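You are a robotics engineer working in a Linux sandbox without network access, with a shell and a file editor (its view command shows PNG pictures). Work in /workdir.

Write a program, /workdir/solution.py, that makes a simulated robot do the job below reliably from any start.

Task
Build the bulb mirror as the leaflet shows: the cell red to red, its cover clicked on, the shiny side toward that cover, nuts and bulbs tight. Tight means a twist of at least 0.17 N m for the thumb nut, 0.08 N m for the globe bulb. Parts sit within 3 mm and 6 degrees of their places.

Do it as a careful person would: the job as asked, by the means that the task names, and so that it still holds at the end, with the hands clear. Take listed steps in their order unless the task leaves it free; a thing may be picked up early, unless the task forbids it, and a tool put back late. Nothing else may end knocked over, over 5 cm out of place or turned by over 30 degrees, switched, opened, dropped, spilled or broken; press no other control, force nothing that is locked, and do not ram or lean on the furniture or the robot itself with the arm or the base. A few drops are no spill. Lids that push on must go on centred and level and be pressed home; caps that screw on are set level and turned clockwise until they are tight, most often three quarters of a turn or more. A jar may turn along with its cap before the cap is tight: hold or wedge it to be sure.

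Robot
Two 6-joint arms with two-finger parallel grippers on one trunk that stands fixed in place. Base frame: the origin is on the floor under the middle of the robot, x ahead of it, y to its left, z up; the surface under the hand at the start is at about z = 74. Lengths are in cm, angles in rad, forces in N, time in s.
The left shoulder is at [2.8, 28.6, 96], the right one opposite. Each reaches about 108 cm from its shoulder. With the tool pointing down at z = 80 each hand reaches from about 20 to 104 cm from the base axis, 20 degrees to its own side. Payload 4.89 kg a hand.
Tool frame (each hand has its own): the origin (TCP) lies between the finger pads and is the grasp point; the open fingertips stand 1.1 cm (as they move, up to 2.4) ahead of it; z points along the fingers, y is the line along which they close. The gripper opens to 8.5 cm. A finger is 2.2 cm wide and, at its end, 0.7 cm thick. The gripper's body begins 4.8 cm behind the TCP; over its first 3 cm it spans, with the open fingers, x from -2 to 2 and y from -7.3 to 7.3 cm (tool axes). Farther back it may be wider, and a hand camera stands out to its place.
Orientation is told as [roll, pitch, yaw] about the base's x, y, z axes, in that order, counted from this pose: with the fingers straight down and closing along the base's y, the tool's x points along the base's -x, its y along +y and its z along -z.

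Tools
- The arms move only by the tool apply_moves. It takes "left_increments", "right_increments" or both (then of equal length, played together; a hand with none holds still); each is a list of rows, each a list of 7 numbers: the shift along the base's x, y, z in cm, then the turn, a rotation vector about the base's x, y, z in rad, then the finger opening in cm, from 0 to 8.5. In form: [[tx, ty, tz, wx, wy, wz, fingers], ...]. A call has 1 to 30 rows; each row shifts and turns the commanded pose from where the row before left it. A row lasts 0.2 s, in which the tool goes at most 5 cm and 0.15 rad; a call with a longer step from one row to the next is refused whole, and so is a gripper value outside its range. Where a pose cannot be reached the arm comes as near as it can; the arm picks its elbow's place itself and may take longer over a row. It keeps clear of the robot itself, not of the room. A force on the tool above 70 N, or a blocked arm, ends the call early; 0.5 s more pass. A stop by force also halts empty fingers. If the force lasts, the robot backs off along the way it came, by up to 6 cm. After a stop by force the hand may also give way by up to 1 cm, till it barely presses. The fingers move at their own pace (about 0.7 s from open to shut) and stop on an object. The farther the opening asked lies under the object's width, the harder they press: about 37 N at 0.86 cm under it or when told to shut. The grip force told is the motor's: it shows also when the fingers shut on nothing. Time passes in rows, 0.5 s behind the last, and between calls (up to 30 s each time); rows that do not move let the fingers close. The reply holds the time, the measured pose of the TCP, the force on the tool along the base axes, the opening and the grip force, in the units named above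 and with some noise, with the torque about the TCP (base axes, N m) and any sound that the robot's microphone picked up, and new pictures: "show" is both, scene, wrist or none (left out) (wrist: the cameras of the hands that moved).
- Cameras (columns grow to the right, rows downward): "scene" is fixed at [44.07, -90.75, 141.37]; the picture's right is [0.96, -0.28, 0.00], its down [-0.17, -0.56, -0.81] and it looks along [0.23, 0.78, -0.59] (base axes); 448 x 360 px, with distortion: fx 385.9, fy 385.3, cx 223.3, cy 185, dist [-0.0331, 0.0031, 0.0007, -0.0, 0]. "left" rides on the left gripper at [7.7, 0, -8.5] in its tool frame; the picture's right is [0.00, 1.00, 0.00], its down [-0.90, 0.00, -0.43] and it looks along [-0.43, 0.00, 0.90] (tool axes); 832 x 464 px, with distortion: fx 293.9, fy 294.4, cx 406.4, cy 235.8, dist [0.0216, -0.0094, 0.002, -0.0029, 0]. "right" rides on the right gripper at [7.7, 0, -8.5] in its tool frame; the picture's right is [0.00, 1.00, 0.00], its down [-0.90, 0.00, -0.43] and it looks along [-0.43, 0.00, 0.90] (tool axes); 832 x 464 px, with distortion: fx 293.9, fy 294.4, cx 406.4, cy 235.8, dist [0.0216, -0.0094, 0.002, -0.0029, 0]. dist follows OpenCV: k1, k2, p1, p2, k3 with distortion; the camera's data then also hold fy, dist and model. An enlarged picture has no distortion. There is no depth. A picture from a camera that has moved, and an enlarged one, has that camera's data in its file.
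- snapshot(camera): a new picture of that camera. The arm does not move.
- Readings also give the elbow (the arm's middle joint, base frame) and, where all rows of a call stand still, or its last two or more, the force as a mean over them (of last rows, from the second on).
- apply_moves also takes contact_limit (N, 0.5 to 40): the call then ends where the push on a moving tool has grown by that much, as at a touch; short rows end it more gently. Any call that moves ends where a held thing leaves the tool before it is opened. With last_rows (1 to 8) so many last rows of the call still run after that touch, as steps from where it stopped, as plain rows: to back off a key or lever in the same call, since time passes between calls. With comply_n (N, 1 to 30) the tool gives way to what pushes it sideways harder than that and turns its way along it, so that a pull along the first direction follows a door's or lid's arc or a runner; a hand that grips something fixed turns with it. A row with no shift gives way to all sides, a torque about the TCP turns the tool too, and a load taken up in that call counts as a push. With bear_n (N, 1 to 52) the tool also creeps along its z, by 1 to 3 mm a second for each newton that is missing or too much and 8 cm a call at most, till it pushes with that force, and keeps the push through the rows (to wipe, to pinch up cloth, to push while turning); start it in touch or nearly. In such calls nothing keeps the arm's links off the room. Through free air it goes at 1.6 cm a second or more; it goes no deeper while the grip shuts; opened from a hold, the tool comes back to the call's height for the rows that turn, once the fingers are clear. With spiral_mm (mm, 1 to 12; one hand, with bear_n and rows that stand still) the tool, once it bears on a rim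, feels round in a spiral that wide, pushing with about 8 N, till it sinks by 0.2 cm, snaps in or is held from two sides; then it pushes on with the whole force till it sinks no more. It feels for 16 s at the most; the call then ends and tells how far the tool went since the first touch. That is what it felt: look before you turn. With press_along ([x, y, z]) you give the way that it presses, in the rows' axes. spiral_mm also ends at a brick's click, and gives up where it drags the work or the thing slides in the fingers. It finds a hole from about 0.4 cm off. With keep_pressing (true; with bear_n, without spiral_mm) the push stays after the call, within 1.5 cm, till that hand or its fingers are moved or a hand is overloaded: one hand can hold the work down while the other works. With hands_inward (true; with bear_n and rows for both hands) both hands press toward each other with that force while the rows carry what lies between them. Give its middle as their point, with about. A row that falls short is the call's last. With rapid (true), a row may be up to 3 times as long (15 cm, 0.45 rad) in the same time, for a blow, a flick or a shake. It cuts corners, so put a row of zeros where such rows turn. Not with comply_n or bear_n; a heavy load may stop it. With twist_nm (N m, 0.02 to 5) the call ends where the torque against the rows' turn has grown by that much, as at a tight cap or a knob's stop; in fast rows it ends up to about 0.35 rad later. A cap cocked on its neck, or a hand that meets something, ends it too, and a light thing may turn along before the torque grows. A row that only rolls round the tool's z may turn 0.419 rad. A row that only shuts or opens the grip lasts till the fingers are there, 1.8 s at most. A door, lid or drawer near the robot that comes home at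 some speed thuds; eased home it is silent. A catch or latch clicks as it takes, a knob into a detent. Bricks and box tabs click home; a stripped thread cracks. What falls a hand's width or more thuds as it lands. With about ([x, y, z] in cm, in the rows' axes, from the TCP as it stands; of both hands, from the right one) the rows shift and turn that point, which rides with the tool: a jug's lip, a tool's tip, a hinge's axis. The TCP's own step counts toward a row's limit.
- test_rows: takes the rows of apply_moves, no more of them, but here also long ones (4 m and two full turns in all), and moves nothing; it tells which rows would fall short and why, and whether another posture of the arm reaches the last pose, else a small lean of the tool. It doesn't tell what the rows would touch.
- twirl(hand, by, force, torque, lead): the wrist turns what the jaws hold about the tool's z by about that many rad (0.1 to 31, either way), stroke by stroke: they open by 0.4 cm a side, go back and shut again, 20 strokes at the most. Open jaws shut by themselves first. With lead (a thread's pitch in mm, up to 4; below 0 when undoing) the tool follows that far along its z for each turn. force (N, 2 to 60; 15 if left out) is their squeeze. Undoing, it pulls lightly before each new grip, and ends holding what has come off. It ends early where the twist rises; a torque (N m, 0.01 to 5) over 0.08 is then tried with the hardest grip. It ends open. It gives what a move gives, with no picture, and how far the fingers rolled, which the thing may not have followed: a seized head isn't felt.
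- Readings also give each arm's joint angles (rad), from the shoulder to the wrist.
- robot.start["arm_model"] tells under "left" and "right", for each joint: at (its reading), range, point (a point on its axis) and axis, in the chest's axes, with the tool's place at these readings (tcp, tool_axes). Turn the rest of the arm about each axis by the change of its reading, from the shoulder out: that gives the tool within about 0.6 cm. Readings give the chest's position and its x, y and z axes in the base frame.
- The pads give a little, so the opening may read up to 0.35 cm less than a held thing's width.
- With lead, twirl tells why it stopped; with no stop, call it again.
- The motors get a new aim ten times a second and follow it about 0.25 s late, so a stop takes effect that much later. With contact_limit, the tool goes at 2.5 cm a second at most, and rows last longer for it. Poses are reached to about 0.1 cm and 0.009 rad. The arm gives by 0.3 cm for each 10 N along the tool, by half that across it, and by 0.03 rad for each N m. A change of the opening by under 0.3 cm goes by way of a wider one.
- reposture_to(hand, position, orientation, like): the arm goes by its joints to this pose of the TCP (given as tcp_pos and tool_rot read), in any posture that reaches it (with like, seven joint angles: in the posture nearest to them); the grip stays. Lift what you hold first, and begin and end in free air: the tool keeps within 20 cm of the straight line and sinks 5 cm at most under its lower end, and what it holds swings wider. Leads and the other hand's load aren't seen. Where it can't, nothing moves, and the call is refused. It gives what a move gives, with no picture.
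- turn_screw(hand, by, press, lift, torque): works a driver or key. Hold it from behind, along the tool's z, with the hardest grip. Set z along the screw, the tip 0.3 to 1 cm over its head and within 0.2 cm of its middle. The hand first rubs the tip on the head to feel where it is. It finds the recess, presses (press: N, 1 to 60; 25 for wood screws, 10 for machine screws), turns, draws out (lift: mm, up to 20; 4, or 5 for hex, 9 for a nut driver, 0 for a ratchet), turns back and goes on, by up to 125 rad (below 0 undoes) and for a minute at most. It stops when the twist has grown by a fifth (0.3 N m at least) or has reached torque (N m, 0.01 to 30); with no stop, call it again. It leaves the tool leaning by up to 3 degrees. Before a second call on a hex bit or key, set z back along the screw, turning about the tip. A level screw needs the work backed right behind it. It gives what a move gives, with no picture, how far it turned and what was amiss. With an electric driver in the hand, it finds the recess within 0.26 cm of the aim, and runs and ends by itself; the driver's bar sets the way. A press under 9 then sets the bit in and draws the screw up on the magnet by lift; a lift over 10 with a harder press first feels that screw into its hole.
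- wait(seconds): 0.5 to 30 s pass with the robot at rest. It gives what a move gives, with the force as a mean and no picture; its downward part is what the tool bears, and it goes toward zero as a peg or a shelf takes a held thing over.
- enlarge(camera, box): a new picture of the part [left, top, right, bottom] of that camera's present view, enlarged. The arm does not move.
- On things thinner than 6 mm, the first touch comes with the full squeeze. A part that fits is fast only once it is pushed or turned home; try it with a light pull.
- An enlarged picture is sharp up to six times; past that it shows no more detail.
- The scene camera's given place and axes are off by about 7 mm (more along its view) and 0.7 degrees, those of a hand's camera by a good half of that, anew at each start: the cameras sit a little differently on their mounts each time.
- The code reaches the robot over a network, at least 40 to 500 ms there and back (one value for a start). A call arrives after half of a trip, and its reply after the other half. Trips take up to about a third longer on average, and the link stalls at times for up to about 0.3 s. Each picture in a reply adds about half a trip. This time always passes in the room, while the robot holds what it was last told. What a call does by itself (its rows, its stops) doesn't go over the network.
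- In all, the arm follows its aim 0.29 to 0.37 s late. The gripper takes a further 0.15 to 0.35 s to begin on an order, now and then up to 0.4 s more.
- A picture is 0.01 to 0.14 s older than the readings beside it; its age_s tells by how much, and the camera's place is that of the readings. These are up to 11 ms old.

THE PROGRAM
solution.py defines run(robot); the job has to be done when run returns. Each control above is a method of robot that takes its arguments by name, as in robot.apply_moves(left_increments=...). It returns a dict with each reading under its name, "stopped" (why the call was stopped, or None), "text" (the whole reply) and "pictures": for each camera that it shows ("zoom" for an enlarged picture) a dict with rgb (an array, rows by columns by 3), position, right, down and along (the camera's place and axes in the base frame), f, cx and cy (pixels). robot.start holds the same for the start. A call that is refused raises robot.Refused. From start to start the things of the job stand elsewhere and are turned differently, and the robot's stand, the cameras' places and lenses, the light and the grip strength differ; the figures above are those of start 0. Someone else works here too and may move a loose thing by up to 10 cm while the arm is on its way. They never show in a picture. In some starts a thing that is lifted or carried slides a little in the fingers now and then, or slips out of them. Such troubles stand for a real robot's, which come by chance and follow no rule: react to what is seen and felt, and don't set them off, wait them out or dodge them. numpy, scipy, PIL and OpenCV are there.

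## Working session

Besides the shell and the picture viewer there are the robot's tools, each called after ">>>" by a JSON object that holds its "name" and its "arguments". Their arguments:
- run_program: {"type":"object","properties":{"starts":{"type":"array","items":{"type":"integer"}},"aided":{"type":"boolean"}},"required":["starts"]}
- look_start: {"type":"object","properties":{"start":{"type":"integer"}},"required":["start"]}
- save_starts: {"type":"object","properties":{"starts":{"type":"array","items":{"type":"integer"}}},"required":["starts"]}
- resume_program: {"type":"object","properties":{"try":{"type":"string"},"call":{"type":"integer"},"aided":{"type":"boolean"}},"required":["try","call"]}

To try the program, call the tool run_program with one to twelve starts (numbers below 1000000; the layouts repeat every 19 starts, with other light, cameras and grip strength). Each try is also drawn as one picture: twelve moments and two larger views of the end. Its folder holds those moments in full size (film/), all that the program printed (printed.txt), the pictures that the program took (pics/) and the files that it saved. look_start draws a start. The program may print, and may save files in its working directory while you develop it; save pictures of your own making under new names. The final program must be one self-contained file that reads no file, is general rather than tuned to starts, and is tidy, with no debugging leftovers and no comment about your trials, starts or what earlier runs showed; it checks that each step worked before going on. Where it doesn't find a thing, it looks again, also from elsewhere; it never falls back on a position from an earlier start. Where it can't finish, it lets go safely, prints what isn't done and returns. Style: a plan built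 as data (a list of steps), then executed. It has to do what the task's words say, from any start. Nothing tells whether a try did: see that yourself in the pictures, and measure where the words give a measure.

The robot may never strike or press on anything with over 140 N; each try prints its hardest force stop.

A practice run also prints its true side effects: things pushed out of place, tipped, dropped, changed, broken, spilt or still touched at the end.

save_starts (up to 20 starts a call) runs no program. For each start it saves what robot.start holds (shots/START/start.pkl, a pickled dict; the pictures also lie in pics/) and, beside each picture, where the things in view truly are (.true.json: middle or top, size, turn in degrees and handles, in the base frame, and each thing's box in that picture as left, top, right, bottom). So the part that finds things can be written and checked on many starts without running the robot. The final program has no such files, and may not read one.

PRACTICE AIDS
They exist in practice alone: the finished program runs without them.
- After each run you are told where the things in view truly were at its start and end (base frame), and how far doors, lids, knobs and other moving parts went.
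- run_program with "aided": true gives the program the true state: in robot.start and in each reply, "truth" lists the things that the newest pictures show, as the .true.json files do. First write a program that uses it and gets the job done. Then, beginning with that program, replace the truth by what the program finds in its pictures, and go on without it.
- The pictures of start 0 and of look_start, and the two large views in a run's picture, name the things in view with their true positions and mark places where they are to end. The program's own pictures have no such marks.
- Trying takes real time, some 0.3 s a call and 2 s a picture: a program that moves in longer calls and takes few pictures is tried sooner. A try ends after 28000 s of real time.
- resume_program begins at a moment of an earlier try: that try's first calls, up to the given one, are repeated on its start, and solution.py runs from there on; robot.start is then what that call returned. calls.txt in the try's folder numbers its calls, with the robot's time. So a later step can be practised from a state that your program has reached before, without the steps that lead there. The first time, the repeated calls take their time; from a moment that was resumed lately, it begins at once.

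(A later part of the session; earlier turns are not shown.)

View /workdir/tmp/scenes.png

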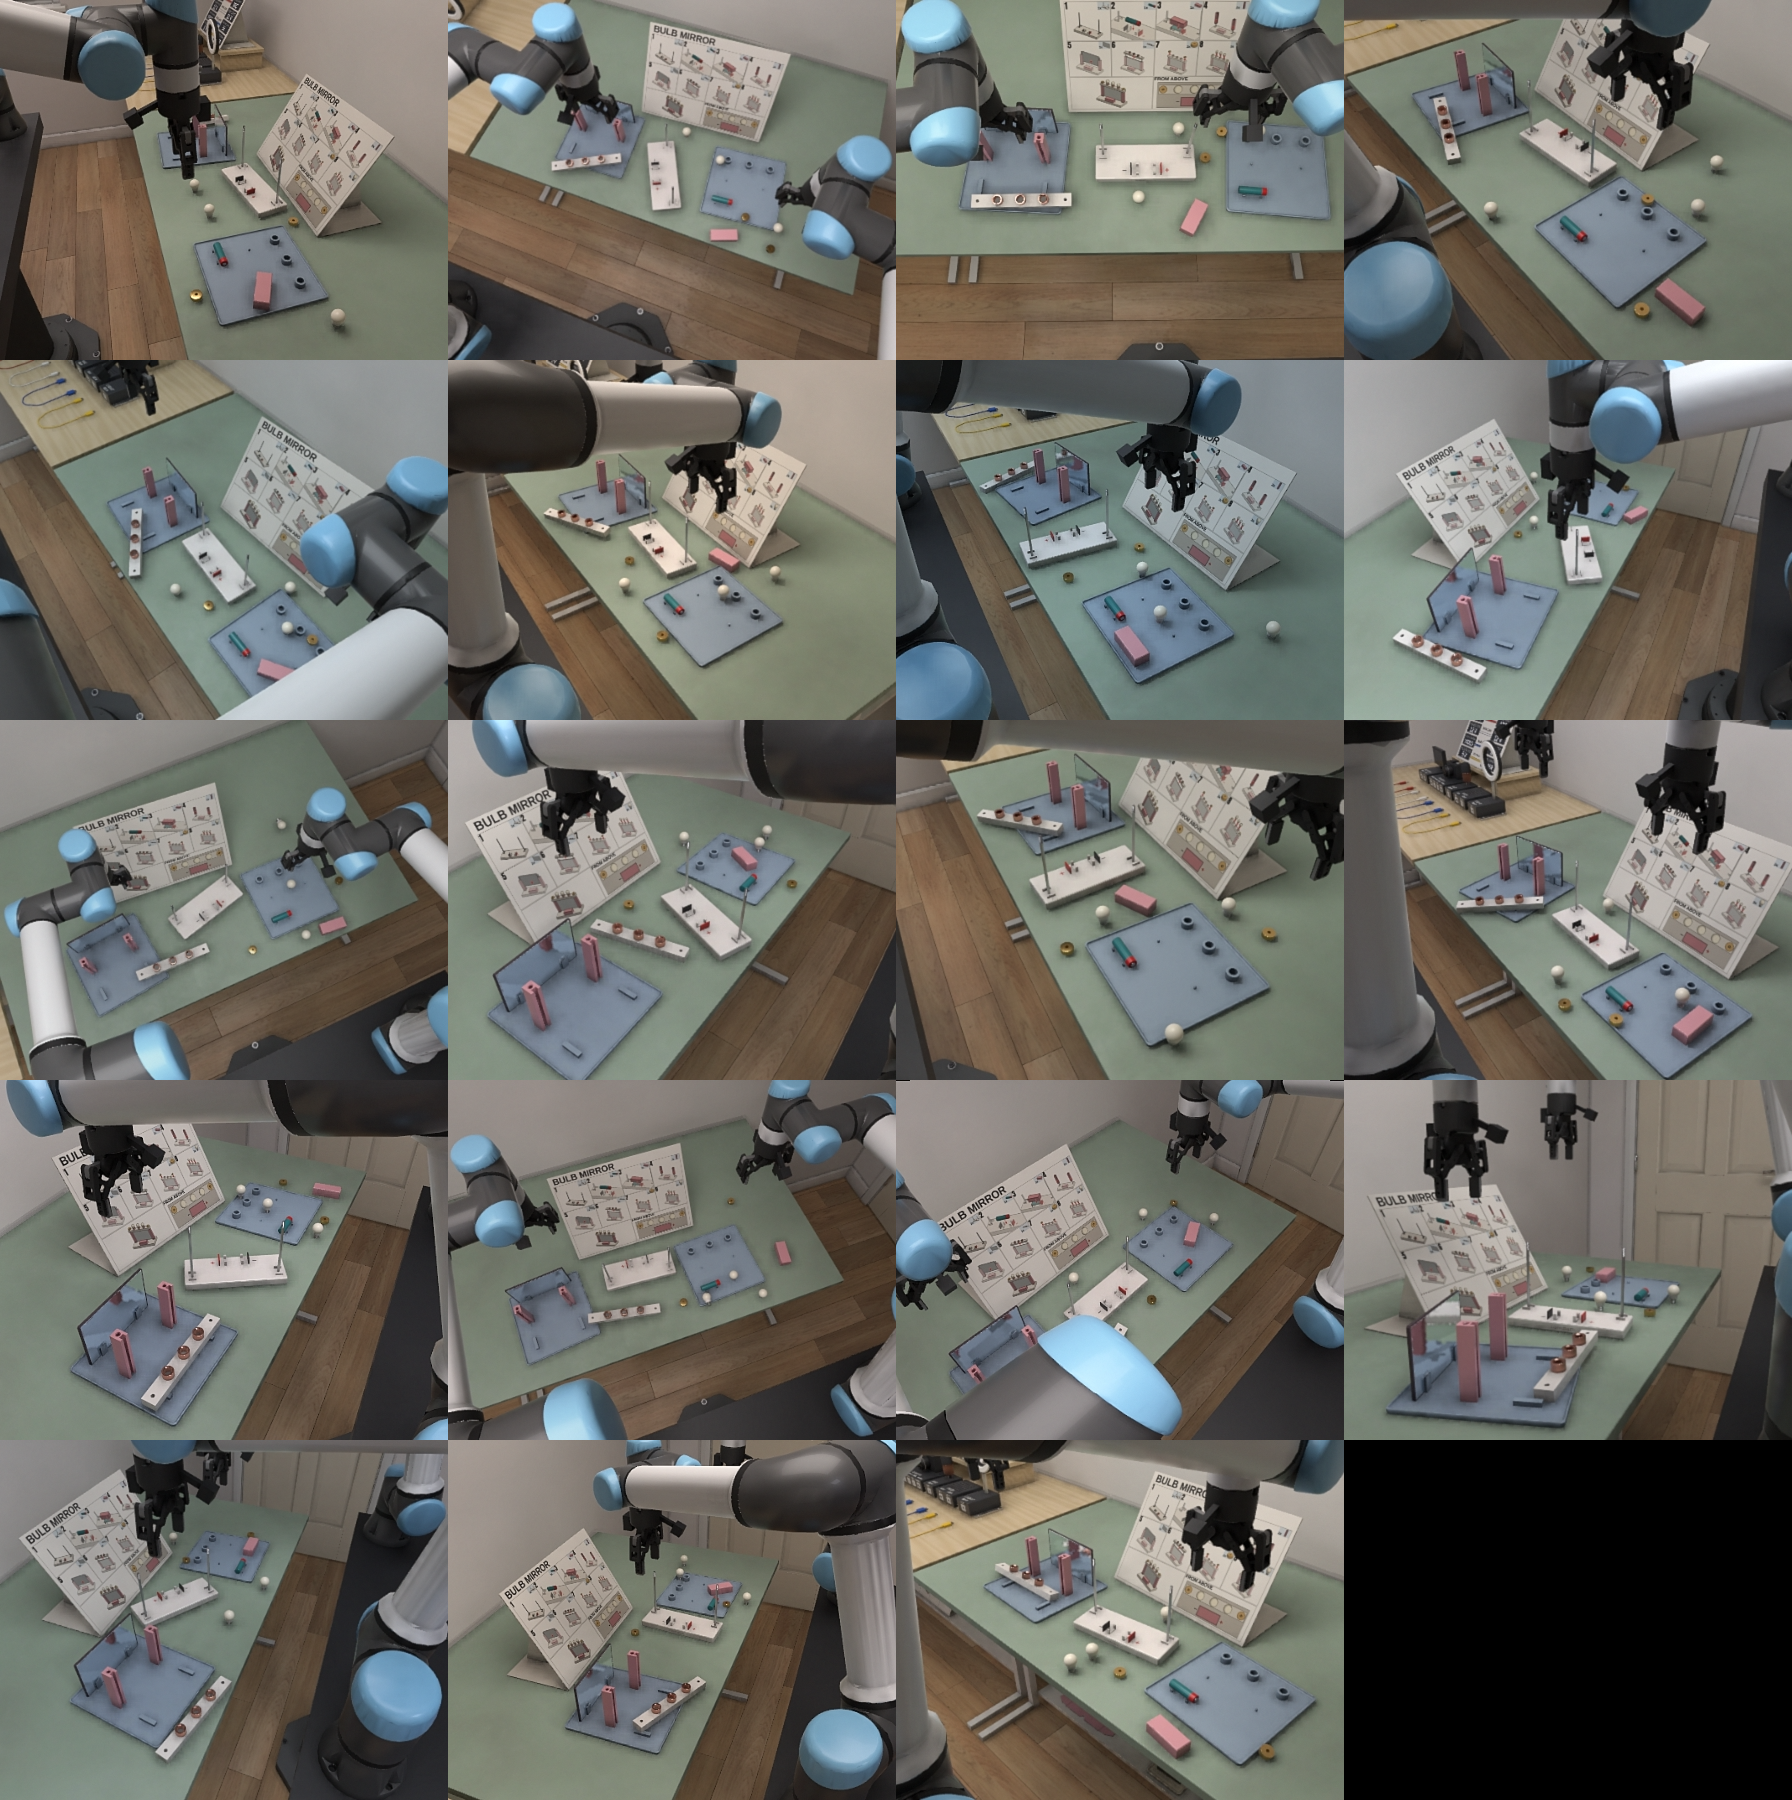

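```bash
cd /workdir; cat > solution.py <<'E'
import numpy as np, os, sys, pickle, time
from scipy.spatial.transform import Rotation as Rot
R0=np.diag([-1.,1,-1])
def pose(r,h): return np.array(r[h+'_tcp_pos']), Rot.from_euler('xyz',r[h+'_tool_rot']).as_matrix()@R0
class B:
    def __init__(s,robot):
        s.r=robot; s.cmd={h:pose(robot.start,h) for h in('left','right')}; s.g={'left':8.5,'right':8.5}
    def go(s,h,p,R,show='none'):
        p0,Ra=s.cmd[h]; d=np.array(p)-p0; w=Rot.from_matrix(R@Ra.T).as_rotvec()
        n=int(max(1,np.ceil(np.linalg.norm(d)/4.5),np.ceil(np.linalg.norm(w)/.14)))
        r=s.r.apply_moves(**{h+'_increments':[[*(d/n),*(w/n),s.g[h]]]*n},show=show)
        s.cmd[h]=(np.array(p,float),R); print(h,p,r['stopped'],r[h+'_tcp_pos'],r['time_s']); return r
def D(yaw=0,pitch=0): return Rot.from_euler('yz',[pitch,yaw],degrees=True).as_matrix()@R0
def run(robot):
    print(os.getcwd(),os.listdir('.'),sys.version, os.path.exists('/workdir/dev'), __file__)
    print([a for a in dir(robot) if not a.startswith('_')])
    print(robot.start.get('truth'))
    b=B(robot)
    b.go('left',[50,40,104],D())
    r=b.go('right',[55,4.8,105],D(0,-40),show='both')
    print(r['text']); print({k:v for k,v in r.items() if k not in('pictures','text','truth')})
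    b.go('right',[58,4.8,102],D(0,-70),show='both')
    z=robot.enlarge(camera='right',box=[200,0,620,240]); print(z['text']); print({k:(v if k!='rgb' else v.shape) for k,v in z['pictures']['zoom'].items()}); print(z.keys())
    for box in ([220,0,420,150],[400,0,600,150],[220,100,420,250],[400,100,600,250]):
        z=robot.enlarge(camera='right',box=box);print({k:(v if k!='rgb' else v.shape) for k,v in z['pictures']['zoom'].items()})
    b.go('right',[55,-30,105],D())
    for box in ([160,0,340,120],[160,0,260,60],[240,0,340,60],[160,55,260,115],[240,55,340,115]):
        z=robot.enlarge(camera='scene',box=box);print({k:(v if k!='rgb' else v.shape) for k,v in z['pictures']['zoom'].items()})
E
```

```text
(no output)
```

>>> {"name": "run_program", "arguments": {"starts": [2], "aided": true}}

```text
start 2: the program ran to its end; ended at 16 s after 14 calls; force stops 0; side effects: none; picture: runs/003_start2/film.png
truly, at the start (base frame, cm): mirror foot middle [60.5, 7.0, 82.2], turned -90.0 degrees; grooved post middle [62.9, 44.7, 80.0], turned 176.0 degrees; grooved post middle [62.0, 30.7, 80.0], turned 176.0 degrees; mirror panel middle [69.8, 37.3, 79.9], turned -94.0 degrees; light bar middle [50.7, 35.5, 76.7], turned -90.0 degrees; battery cell middle [53.0, -17.8, 75.4], turned -96.0 degrees; battery cover middle [46.7, -3.6, 75.2], turned -29.0 degrees; thumb nut middle [68.7, -12.2, 74.9], turned 70.0 degrees; thumb nut middle [61.8, -7.5, 74.6], turned 84.0 degrees; globe bulb middle [51.2, 8.9, 76.2], turned -116.0 degrees; globe bulb middle [67.7, -20.7, 76.7], turned -86.0 degrees; globe bulb middle [68.8, -1.3, 76.2], turned -175.0 degrees; frame tray middle [60.7, 37.8, 75.7], turned -94.0 degrees; bulb tray middle [59.0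, -24.4, 75.0], turned -96.0 degrees; mirror leaflet middle [84.7, 4.8, 87.3], turned -90.0 degrees
truly, at the end (base frame, cm): mirror foot middle [60.5, 7.0, 82.2], turned -90.0 degrees; grooved post middle [62.9, 44.7, 80.0], turned 176.0 degrees; grooved post middle [62.0, 30.7, 80.0], turned 176.0 degrees; mirror panel middle [69.8, 37.3, 79.9], turned -94.0 degrees; light bar middle [50.7, 35.5, 76.7], turned -90.0 degrees; battery cell middle [53.0, -17.8, 75.4], turned -96.0 degrees; battery cover middle [46.7, -3.6, 75.2], turned -29.0 degrees; thumb nut middle [68.7, -12.2, 74.9], turned 70.0 degrees; thumb nut middle [61.8, -7.5, 74.6], turned 84.0 degrees; globe bulb middle [51.2, 8.9, 76.2], turned -116.0 degrees; globe bulb middle [67.7, -20.7, 76.7], turned -86.0 degrees; globe bulb middle [68.8, -1.3, 76.2], turned -175.0 degrees; bulb tray middle [59.0, -24.4, 75.0], turned -96.0 degrees; frame tray middle [60.7, 37.8, 75.7], turned -94.0 degrees
text', '1.93 times; it has an f, cx and cy of its own', 'truth', 'pictures'])
{'position': array([47.37,  4.82, 97.67]), 'right': array([ 5.e-04,  1.e+00, -4.e-04]), 'down': array([-9.480e-02,  4.000e-04,  9.955e-01]), 'along': array([ 9.955e-01, -5.000e-04,  9.480e-02]), 'f': 907.6, 'cx': 678.3, 'cy': 723.3, 'age_s': 0.045, 'rgb': (461, 832, 3)}
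{'position': array([47.37,  4.82, 97.67]), 'right': array([ 5.e-04,  1.e+00, -5.e-04]), 'down': array([-9.480e-02,  5.000e-04,  9.955e-01]), 'along': array([ 9.955e-01, -5.000e-04,  9.480e-02]), 'f': 908.1, 'cx': 126.9, 'cy': 725.3, 'age_s': 0.024, 'rgb': (461, 832, 3)}
{'position': array([47.37,  4.82, 97.67]), 'right': array([ 6.e-04,  1.e+00, -5.e-04]), 'down': array([-9.480e-02,  5.000e-04,  9.955e-01]), 'along': array([ 9.955e-01, -5.000e-04,  9.480e-02]), 'f': 905.5, 'cx': 678.3, 'cy': 417.0, 'age_s': 0.056, 'rgb': (461, 832, 3)}
{'position': array([47.37,  4.82, 97.67]), 'right': array([ 6.e-04,  1.e+00, -5.e-04]), 'down': array([-9.480e-02,  5.000e-04,  9.955e-01]), 'along': array([ 9.955e-01, -5.000e-04,  9.480e-02]), 'f': 905.0, 'cx': 128.1, 'cy': 417.0, 'age_s': 0.035, 'rgb': (461, 832, 3)}
right [55, -30, 105] None [55.14, -30.12, 105.06] 12.7
{'position': array([ 15.71,  14.27, 173.03]), 'right': array([-0.0173, -0.9999,  0.    ]), 'down': array([-0.9256,  0.016 , -0.3782]), 'along': array([ 0.3782, -0.0065, -0.9257]), 'f': 1104.5, 'cx': 157.3, 'cy': 465.6, 'age_s': 0.1, 'rgb': (358, 448, 3)}
{'position': array([ 15.71,  14.27, 173.03]), 'right': array([-0.0173, -0.9999,  0.    ]), 'down': array([-0.9256,  0.016 , -0.3782]), 'along': array([ 0.3782, -0.0065, -0.9257]), 'f': 1990.1, 'cx': 283.4, 'cy': 838.9, 'age_s': 0.082, 'rgb': (358, 448, 3)}
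{'position': array([ 15.71,  14.27, 173.03]), 'right': array([-0.0173, -0.9999,  0.    ]), 'down': array([-0.9256,  0.016 , -0.3782]), 'along': array([ 0.3782, -0.0065, -0.9257]), 'f': 1985.1, 'cx': -74.4, 'cy': 836.9, 'age_s': 0.048, 'rgb': (358, 448, 3)}
{'position': array([ 15.71,  14.27, 173.03]), 'right': array([-0.0173, -0.9999,  0.    ]), 'down': array([-0.9256,  0.016 , -0.3782]), 'along': array([ 0.3782, -0.0065, -0.9257]), 'f': 1996.8, 'cx': 283.7, 'cy': 627.7, 'age_s': 0.097, 'rgb': (358, 448, 3)}
{'position': array([ 15.71,  14.27, 173.03]), 'right': array([-0.0173, -0.9999,  0.    ]), 'down': array([-0.9256,  0.016 , -0.3782]), 'along': array([ 0.3782, -0.0065, -0.9257]), 'f': 1993.4, 'cx': -74.7, 'cy': 627.3, 'age_s': 0.052, 'rgb': (358, 448, 3)}
```

```bash
cd /workdir; ls runs/003_start2 runs/003_start2/pics runs/003_start2/film; cut -c1-1500 runs/003_start2/printed.txt | head -50; cat runs/003_start2/calls.txt | cut -c1-200
```

```text
runs/003_start2:
calls.txt
film
film.png
pics
printed.txt
solution.py

runs/003_start2/film:
00_0s.png
01_0s.png
02_3s.png
03_3s.png
04_3s.png
05_6s.png
06_6s.png
07_13s.png
08_13s.png
09_13s.png
10_16s.png
11_16s.png

runs/003_start2/pics:
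000_left.json
000_left.png
000_right.json
000_right.png
000_scene.json
000_scene.png
002_right.json
002_right.png
002_scene.json
002_scene.png
003_right.json
003_right.png
003_scene.json
003_scene.png
004_zoom.json
004_zoom.png
005_zoom.json
005_zoom.png
006_zoom.json
006_zoom.png
007_zoom.json
007_zoom.png
008_zoom.json
008_zoom.png
011_zoom.json
011_zoom.png
012_zoom.json
012_zoom.png
013_zoom.json
013_zoom.png
014_zoom.json
014_zoom.png
015_zoom.json
015_zoom.png
/workdir/runs/003_start2 ['.link', 'solution.py', 'printed.txt', 'pics'] 3.13.15 (main, Aug  5 2026, 12:25:43) [GCC 15.3.0] True solution.py
['Refused', 'start']
[{'name': 'mirror foot', 'centre': [60.5, 7.0, 82.2], 'size': [23.6, 9.0, 16.3], 'yaw': -90.0, 'tilt': 0, 'foot_top_z': [74.0, 90.3]}, {'name': 'grooved post', 'centre': [62.9, 44.7, 80.0], 'size': [2.4, 2.0, 11.0], 'yaw': 176.0, 'tilt': 0, 'foot_top_z': [74.5, 85.5]}, {'name': 'grooved post', 'centre': [62.0, 30.7, 80.0], 'size': [2.4, 2.0, 11.0], 'yaw': 176.0, 'tilt': 0, 'foot_top_z': [74.5, 85.5]}, {'name': 'mirror panel', 'centre': [69.8, 37.3, 79.9], 'size': [18.3, 0.5, 10.9], 'yaw': -94.0, 'tilt': 0, 'foot_top_z': [74.5, 85.4]}, {'name': 'light bar', 'centre': [50.7, 35.5, 76.7], 'size': [22.8, 3.0, 3.2], 'yaw': -90.0, 'tilt': 10, 'foot_top_z': [74.9, 78.6]}, {'name': 'battery cell', 'centre': [53.0, -17.8, 75.4], 'size': [6.5, 1.8, 1.8], 'yaw': -96.0, 'tilt': 11, 'foot_top_z': [74.3, 76.5]}, {'name': 'battery cover', 'centre': [46.7, -3.6, 75.2], 'size': [8.0, 3.3, 2.5], 'yaw': -29.0, 'tilt': 0, 'foot_top_z': [74.0, 76.5]}, {'name': 'thumb nut', 'centre': [68.7, -12.2, 74.9], 'size': [2.4, 2.4, 1.3], 'yaw': 70.0, 'tilt': 20, 'foot_top_z': [73.8, 76.0]}, {'name': 'thumb nut', 'centre': [61.8, -7.5, 74.6], 'size': [2.4, 2.4, 1.3], 'yaw': 84.0, 'tilt':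 0, 'foot_top_z': [74.0, 75.3]}, {'name': 'globe bulb', 'centre': [51.2, 8.9, 76.2], 'size': [2.8, 2.8, 4.5], 'yaw': -116.0, 'tilt': 0, 'foot_top_z': [74.0, 78.5]}, {'name': 'globe bulb', 'centre': [67.7, -20.7, 76.7], 'size': [2.8, 2.8, 4.5], 'yaw': -86.0, 'tilt': 0, 'foot_top_z': [74.5, 79.0]}, {'name': 'globe bulb', 'cent
left [50, 40, 104] None [49.99, 40.01, 103.9] 1.3
right [55, 4.8, 105] None [54.96, 4.8, 105.06] 3.4
time_s: 3.4
left_tcp_pos: [50.03, 39.98, 103.89]
left_tool_rot: [0.0, 0.0, 0.0]
left_force: [0.0, -0.5, 0.7]
left_moment: [0.0, 0.02, 0.01]
left_grip_width: 8.51
left_finger_force: 0.1
left_joint angles: [-0.264, -0.14, 0.0, 1.967, 1.827, 1.571, -0.264]
left_elbow: [0.36, 39.68, 138.26]
right_tcp_pos: [54.96, 4.8, 105.06]
right_tool_rot: [-0.005, -0.698, 0.0]
right_force: [-0.3, 0.2, 0.5]
right_moment: [-0.03, 0.02, 0.03]
right_grip_width: 8.5
right_finger_force: 0.1
right_joint angles: [0.717, 0.307, 0.0, 1.747, 2.615, 2.011, 0.59]
right_elbow: [15.22, -32.85, 136.77]
right joints allow a turn about the tool's z of: [2.443, -3.491]
chest position: [0.01, 0.01, 96.0]
chest axes: [[1.0, 0.0, -0.0001], [0.0, 1.0, 0.0], [0.0001, 0.0, 1.0]]
{'stopped': None, 'time_s': 3.4, 'left_tcp_pos': [50.03, 39.98, 103.89], 'left_tool_rot': [0.0, 0.0, 0.0], 'left_force': [0.0, -0.5, 0.7], 'left_moment': [0.0, 0.02, 0.01], 'left_grip_width': 8.51, 'left_finger_force': 0.1, 'left_joint angles': [-0.264, -0.14, 0.0, 1.967, 1.827, 1.571, -0.264], 'left_elbow': [0.36, 39.68, 138.26], 'right_tcp_pos': [54.96, 4.8, 105.06], 'right_tool_rot': [-0.005, -0.698, 0.0], 'right_force': [-0.3, 0.2, 0.5], 'right_moment': [-0.03, 0.02, 0.03], 'right_grip_width': 8.5, 'right_finger_force': 0.1, 'right_joint angles': [0.717, 0.307, 0.0, 1.747, 2.615, 2.011, 0.59], 'right_elbow': [15.22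, -32.85, 136.77], "right joints allow a turn about the tool's z of": [2.443, -3.491], 'chest position': [0.01, 0.01, 96.0], 'chest axes': [[1.0, 0.0, -0.0001], [0.0, 1.0, 0.0], [0.0001, 0.0, 1.0]]}
right [58, 4.8, 102] None [58.0, 4.77, 102.03] 5.8
1.93 times; it has an f, cx and cy of its own
{'position': array([47.37,  4.82, 97.66]), 'right': array([ 5.e-04,  1.e+00, -5.e-04]), 'down': array([-9.480e-02,  5.000e-04,  9.955e-01]), 'along': array([ 9.955e-01, -5.000e-04,  9.480e-02]), 'f': 566.5, 'cx': 406.3, 'cy': 452.6, 'age_s': 0.033, 'rgb': (461, 832, 3)}
dict_keys(['stopped', 'text', '1.93 times; it has an f, cx and cy of its own', 'truth', 'pictures'])
{'position': array([47.37,  4.82, 97.67]), 'right': array([ 5.e-04,  1.e+00, -4.e-04]), 'down': array([-9.480e-02,  4.000e-04,  9.955e-01]), 'along': array([ 9.955e-01, -5.000e-04,  9.480e-02]), 'f': 907.6, 'cx': 678.3, 'cy': 723.3, 'age_s': 0.045, 'rgb': (461, 832, 3)}
{'position': array([47.37,  4.82, 97.67]), 'right': array([ 5.e-04,  1.e+00, -5.e-04]), 'down': array([-9.480e-02,  5.000e-04,  9.955e-01]), 'along': array([ 9.955e-01, -5.000e-04,  9.480e-02]), 'f': 908.1, 'cx': 126.9, 'cy': 725.3, 'age_s': 0.024, 'rgb': (461, 832, 3)}
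{'position': array([47.37,  4.82, 97.67]), 'right': array([ 6.e-04,  1.e+00, -5.e-04]), 'down': array([-9.480e-02,  5.000e-04,  9.955e-01]), 'along': array([ 9.955e-01, -5.000e-04,  9.480e-02]), 'f': 905.5, 'cx': 678.3, 'cy': 417.0, 'age_s': 0.056, 'rgb': (461, 832, 3)}
{'position': array([47.37,  4.82, 97.67]), 'right': array([ 6.e-04,  1.e+00, -5.e-04]), 'down': array([-9.480e-02,  5.000e-04,  9.955e-01]), 'along': array([ 9.955e-01, -5.000e-04,  9.480e-02]), 'f': 905.0, 'cx': 128.1, 'cy': 417.0, 'age_s': 0.035, 'rgb': (461, 832, 3)}
right [55, -30, 105] None [55.14, -30.12, 105.06] 12.7
{'position': array([ 15.71,  14.27, 173.03]), 'right': array([-0.0173, -0.9999,  0.    ]), 'down': array([-0.9256,  0.016 , -0.3782]), 'along': array([ 0.3782, -0.0065, -0.9257]), 'f': 1104.5, 'cx': 157.3, 'cy': 465.6, 'age_s': 0.1, 'rgb': (358, 448, 3)}
{'position': array([ 15.71,  14.27, 173.03]), 'right': array([-0.0173, -0.9999,  0.    ]), 'down': array([-0.9256,  0.016 , -0.3782]), 'along': array([ 0.3782, -0.0065, -0.9257]), 'f': 1990.1, 'cx': 283.4, 'cy': 838.9, 'age_s': 0.082, 'rgb': (358, 448, 3)}
{'position': array([ 15.71,  14.27, 173.03]), 'right': array([-0.0173, -0.9999,  0.    ]), 'down': array([-0.9256,  0.016 , -0.3782]), 'along': array([ 0.3782, -0.0065, -0.9257]), 'f': 1985.1, 'cx': -74.4, 'cy': 836.9, 'age_s': 0.048, 'rgb': (358, 448, 3)}
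{'position': array([ 15.71,  14.27, 173.03]), 'right': array([-0.0173, -0.9999,  0.    ]), 'down': array([-0.9256,  0.016 , -0.3782]), 'along': array([ 0.3782, -0.0065, -0.9257]), 'f': 1996.8, 'cx': 283.7, 'cy': 627.7, 'age_s': 0.097, 'rgb': (358, 448, 3)}
{'position': array([ 15.71,  14.27, 173.03]), 'right': array([-0.0173, -0.9999,  0.    ]), 'down': array([-0.9256,  0.016 , -0.3782]), 'along': array([ 0.3782, -0.0065, -0.9257]), 'f': 1993.4, 'cx': -74.7, 'cy': 627.3, 'age_s': 0.052, 'rgb': (358, 448, 3)}
1 1.3 s apply_moves
2 3.4 s apply_moves
3 5.8 s apply_moves
4 6.8 s enlarge
5 7.5 s enlarge
6 8.1 s enlarge
7 8.8 s enlarge
8 9.5 s enlarge
9 12.7 s apply_moves
10 13.1 s enlarge
11 13.8 s enlarge
12 14.5 s enlarge
13 15.1 s enlarge
14 15.8 s enlarge
```

View /workdir/runs/003_start2/pics/002_right.png

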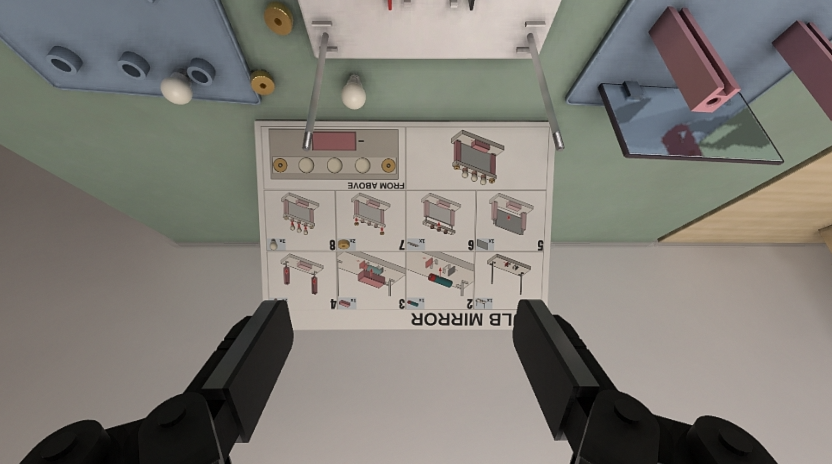

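View /workdir/runs/003_start2/pics/003_right.png

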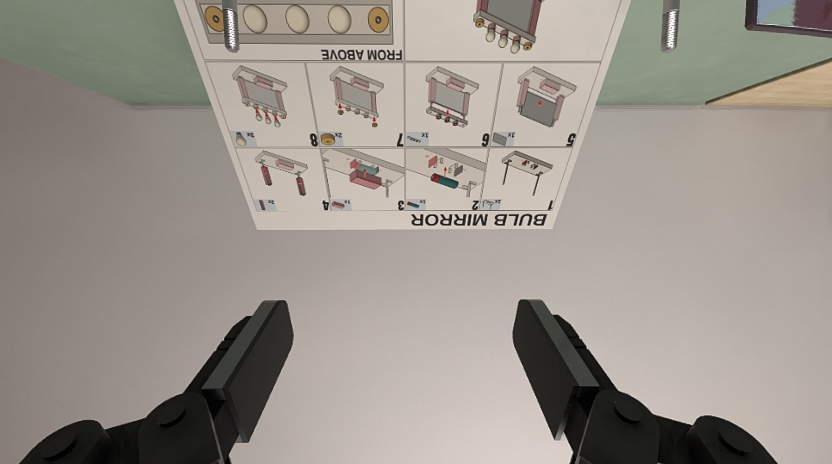

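```bash
cd /workdir; cat > dev/xp.py <<'E'
import numpy as np, os, sys, pickle, time, cv2
from scipy.spatial.transform import Rotation as Rot
R0=np.diag([-1.,1,-1])
def pose(r,h): return np.array(r[h+'_tcp_pos']), Rot.from_euler('xyz',r[h+'_tool_rot']).as_matrix()@R0
def D(yaw=0,pitch=0,roll=0): return Rot.from_euler('xyz',[roll,pitch,yaw],degrees=True).as_matrix()@R0
def proj(pic,P):
    d=np.array(P,float)-pic['position']; z=d@pic['along']
    return np.stack([pic['cx']+pic['f']*(d@pic['right'])/z, pic['cy']+pic['f']*(d@pic['down'])/z],-1)
class B:
    def __init__(s,robot):
        s.r=robot; s.cmd={h:pose(robot.start,h) for h in('left','right')}; s.g={h:min(8.5,robot.start[h+'_grip_width']) for h in('left','right')}; s.last=robot.start
    def rows(s,h,p,R,step=4.5):
        p0,Ra=s.cmd[h]; d=np.array(p)-p0; w=Rot.from_matrix(R@Ra.T).as_rotvec()
        n=int(max(1,np.ceil(np.linalg.norm(d)/step),np.ceil(np.linalg.norm(w)/.14)))
        return [[*(d/n),*(w/n),s.g[h]]]*n
    def go(s,h,p,R=None,g=None,show='none',step=4.5,quiet=False,**k):
        if R is None: R=s.cmd[h][1]
        if g is not None: s.g[h]=g
        rows=s.rows(h,p,R,step)
        for i in range(0,len(rows),30):
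            r=s.r.apply_moves(**{h+'_increments':rows[i:i+30]},show=show,**k)
            if r['stopped']: break
        s.cmd[h]=(np.array(p,float),R) if not r['stopped'] else pose(r,h); s.last=r
        if not quiet: s.pr(h,r,np.round(p,2))
        return r
    def pr(s,h,r,tag=''):
        ex={k:v for k,v in r.items() if not k.startswith(('left','right','chest','truth','text','pictures','time_s','stopped'))}
        print(h,tag,'->',r[h+'_tcp_pos'],r[h+'_tool_rot'],'F',r[h+'_force'],'M',r[h+'_moment'],'w',r[h+'_grip_width'],r[h+'_finger_force'],'t',r['time_s'],r['stopped'] or '',ex or '')
    def grip(s,h,g,**k): return s.go(h,s.cmd[h][0],g=g,**k)
    def zoom(s,h,P,rad,name=None):
        pic=s.r.snapshot(camera=h)['pictures'][h] if s.pic is None else s.pic
        u=proj(pic,P); r=pic['f']*rad/((np.array(P)-pic['position'])@pic['along'])
        box=[max(0,u[0]-r*1.79),max(0,u[1]-r),min(831,u[0]+r*1.79),min(463,u[1]+r)]
        z=s.r.enlarge(camera=h,box=[int(b) for b in box])['pictures']['zoom']
        if name: pickle.dump(z,open(name+'.pkl','wb')); cv2.imwrite(name+'.png',z['rgb'][...,::-1])
        return z
    def view(s,h,P,R,dist,side=0):
        "put the camera so that P is at dist along its axis"
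        along=R@np.array([-.431,0,.902]); dn=R@np.array([-.902,0,-.431])
        cam=np.array(P)-dist*(along*np.cos(side)+dn*np.sin(side))
        r=s.go(h,cam-R@np.array([7.7,0,-8.5]),R,show='wrist'); s.pic=r['pictures'][h]; return r
E
cat > solution.py <<'E'
import sys; sys.path.insert(0,'/workdir/dev')
from xp import *
def run(robot):
    b=B(robot)
    b.go('left',[50,45,104],D())
    r=b.go('right',[55,4.8,105],D(0,-40),show='wrist')
    for i,box in enumerate(([400,245,560,315],[255,245,415,315],[400,183,560,253],[255,183,415,253],[400,120,560,195],[255,120,415,195])):
        z=robot.enlarge(camera='right',box=box)['pictures']['zoom']; cv2.imwrite(f'leaf{i}.png',z['rgb'][::-1,::-1,::-1])
    b.go('right',[55,7,104],D(0,0))
    b.view('right',[60.5,7,76],D(0,10),27,-0.2)
    b.zoom('right',[60.5,7,76],8,'foot_top'); b.zoom('right',[58.5,7,76],3,'foot_top2');b.zoom('right',[62,-2,76],2.5,'foot_top3')
    b.go('right',[40,7,104],D(0,0))
    b.view('right',[60.5,7,77],D(0,-30),28,-0.1)
    b.zoom('right',[60.5,7,80],9,'foot_front'); b.zoom('right',[58.5,7,76.5],3,'foot_front2');b.zoom('right',[62,-2,77],2.5,'foot_front3');b.zoom('right',[62,-2,89],2.5,'foot_front4')
    b.zoom('right',[51.2, 8.9, 76.2],2.6,'bulb');b.zoom('right',[46.7,-3.6, 75.2],3,'cover');b.zoom('right',[61.8,-7.5, 74.6],2,'nut');b.zoom('right',[53.0, -17.8, 75.4],3,'cell')
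    b.go('right',[45,-20,104],D(0,0))
    b.view('right',[53.0, -17.8, 75.4],D(0,-30),20,-0.1);b.zoom('right',[53.0, -17.8, 75.4],2.5,'cell2');b.zoom('right',[68.7, -12.2, 74.9],2.5,'nut2')
    b.view('left',[50.7, 35.5, 76.7],D(0,-20),25,-0.1);b.zoom('left',[50.7, 35.5, 76.7],7,'bar');b.zoom('left',[50.7, 35.5, 76.7],2,'bar2');b.zoom('left',[62.0, 30.7, 80.0],6.5,'post');b.zoom('left',[69.8, 37.3, 79.9],7,'panel')
    b.go('left',[55,35,100],D(0,0))
    b.view('left',[62.0, 30.7, 85.5],D(0,10),20,-0.2);b.zoom('left',[62.0, 30.7, 85.5],2,'post2');b.zoom('left',[69.8, 37.3, 79.9],7,'panel2');b.zoom('left',[50.7, 35.5, 76.7],7,'bar3')
E
cat > dev/mont.py <<'E'
import cv2,sys,numpy as np
out,cols,w=sys.argv[1],int(sys.argv[2]),int(sys.argv[3])
ims=[]
for f in sys.argv[4:]:
    i=cv2.imread(f); i=cv2.resize(i,(w,int(i.shape[0]*w/i.shape[1])),interpolation=cv2.INTER_AREA)
    cv2.putText(i,'/'.join(f.split('/')[-1:]),(3,14),0,.5,(0,255,255),1); ims.append(i)
h=max(i.shape[0] for i in ims)
ims=[np.pad(i,((0,h-i.shape[0]),(0,0),(0,0))) for i in ims]
while len(ims)%cols: ims.append(np.zeros_like(ims[0]))
cv2.imwrite(out,np.vstack([np.hstack(ims[r:r+cols]) for r in range(0,len(ims),cols)]))
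E
```

```text
(no output)
```

>>> {"name": "run_program", "arguments": {"starts": [2]}}

```text
start 2: the program ran to its end; ended at 42 s after 37 calls; force stops 0; side effects: none; picture: runs/004_start2/film.png
truly, at the start (base frame, cm): mirror foot middle [60.5, 7.0, 82.2], turned -90.0 degrees; grooved post middle [62.9, 44.7, 80.0], turned 176.0 degrees; grooved post middle [62.0, 30.7, 80.0], turned 176.0 degrees; mirror panel middle [69.8, 37.3, 79.9], turned -94.0 degrees; light bar middle [50.7, 35.5, 76.7], turned -90.0 degrees; battery cell middle [53.0, -17.8, 75.4], turned -96.0 degrees; battery cover middle [46.7, -3.6, 75.2], turned -29.0 degrees; thumb nut middle [68.7, -12.2, 74.9], turned 70.0 degrees; thumb nut middle [61.8, -7.5, 74.6], turned 84.0 degrees; globe bulb middle [51.2, 8.9, 76.2], turned -116.0 degrees; globe bulb middle [67.7, -20.7, 76.7], turned -86.0 degrees; globe bulb middle [68.8, -1.3, 76.2], turned -175.0 degrees; frame tray middle [60.7, 37.8, 75.7], turned -94.0 degrees; bulb tray middle [59.0, -24.4, 75.0], turned -96.0 degrees; mirror leaflet middle [84.7, 4.8, 87.3], turned -90.0 degrees
truly, at the end (base frame, cm): mirror foot middle [60.5, 7.0, 82.2], turned -90.0 degrees; grooved post middle [62.9, 44.7, 80.0], turned 176.0 degrees; grooved post middle [62.0, 30.7, 80.0], turned 176.0 degrees; mirror panel middle [69.8, 37.3, 79.9], turned -94.0 degrees; light bar middle [50.7, 35.5, 76.7], turned -90.0 degrees; battery cell middle [53.0, -17.8, 75.4], turned -96.0 degrees; battery cover middle [46.7, -3.6, 75.2], turned -29.0 degrees; thumb nut middle [68.7, -12.2, 74.9], turned 70.0 degrees; thumb nut middle [61.8, -7.5, 74.6], turned 84.0 degrees; globe bulb middle [51.2, 8.9, 76.2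], turned -116.0 degrees; globe bulb middle [67.7, -20.7, 76.7], turned -86.0 degrees; globe bulb middle [68.8, -1.3, 76.2], turned -175.0 degrees; bulb tray middle [59.0, -24.4, 75.0], turned -96.0 degrees; frame tray middle [60.7, 37.8, 75.7], turned -94.0 degrees; mirror leaflet middle [84.7, 4.8, 87.3], turned -90.0 degrees
left [ 50  45 104] -> [50.01, 44.99, 103.92] [-0.003, -0.002, 0.0] F [-0.5, 0.4, -0.1] M [-0.02, -0.03, 0.0] w 8.51 0.0 t 1.5  
right [ 55.    4.8 105. ] -> [54.96, 4.78, 105.04] [-0.005, -0.693, 0.0] F [-0.8, 0.4, 0.7] M [-0.02, 0.0, 0.02] w 8.5 0.1 t 3.7  
right [ 55   7 104] -> [54.99, 7.0, 104.02] [-0.002, -0.004, -0.003] F [-0.6, 0.0, -0.5] M [0.03, 0.04, 0.03] w 8.5 0.0 t 10.4  
right [64.69  7.   93.22] -> [64.63, 6.98, 93.22] [0.0, 0.174, 0.0] F [0.3, 0.2, -0.2] M [0.0, -0.03, 0.02] w 8.5 0.0 t 12.3  
right [ 40   7 104] -> [40.01, 6.99, 104.1] [0.002, -0.003, -0.004] F [-0.1, 0.0, -0.7] M [-0.01, 0.07, 0.0] w 8.5 0.0 t 17.0  
right [50.04  7.   91.55] -> [50.01, 6.94, 91.68] [0.0, -0.52, 0.003] F [-0.9, 0.1, 0.5] M [0.0, 0.01, 0.01] w 8.5 0.1 t 18.8  
right [ 45 -20 104] -> [44.96, -19.98, 104.05] [0.005, -0.006, 0.0] F [0.2, 0.5, 0.2] M [0.01, 0.0, 0.02] w 8.5 0.0 t 27.5  
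right [ 48.65 -17.8   84.79] -> [48.56, -17.88, 84.97] [0.0, -0.522, -0.002] F [1.4, -0.9, 0.0] M [0.0, 0.0, -0.01] w 8.5 0.1 t 29.6  
left [44.84 35.5  90.54] -> [44.82, 35.43, 90.57] [-0.002, -0.347, 0.004] F [0.7, 0.1, 0.1] M [0.03, -0.04, 0.01] w 8.51 0.1 t 33.1  
left [ 55  35 100] -> [55.01, 34.98, 100.07] [0.0, 0.0, 0.003] F [-0.1, -0.1, 0.7] M [0.02, 0.03, -0.01] w 8.51 0.1 t 38.1  
left [66.68 30.7  95.74] -> [66.62, 30.73, 95.64] [-0.002, 0.175, 0.003] F [0.2, -0.1, 0.4] M [-0.04, 0.03, -0.03] w 8.51 0.0 t 39.9
```

```bash
cd /workdir; d=runs/004_start2; python3 dev/mont.py tmp/m1.png 2 832 $d/leaf[0-5].png;  python3 dev/mont.py tmp/m2.png 2 832 $d/foot_*.png $d/bulb.png; python3 dev/mont.py tmp/m3.png 2 832 $d/{cover,nut,cell2,nut2,bar,bar2,post,post2,panel,panel2}.png
```

```text
(no output)
```

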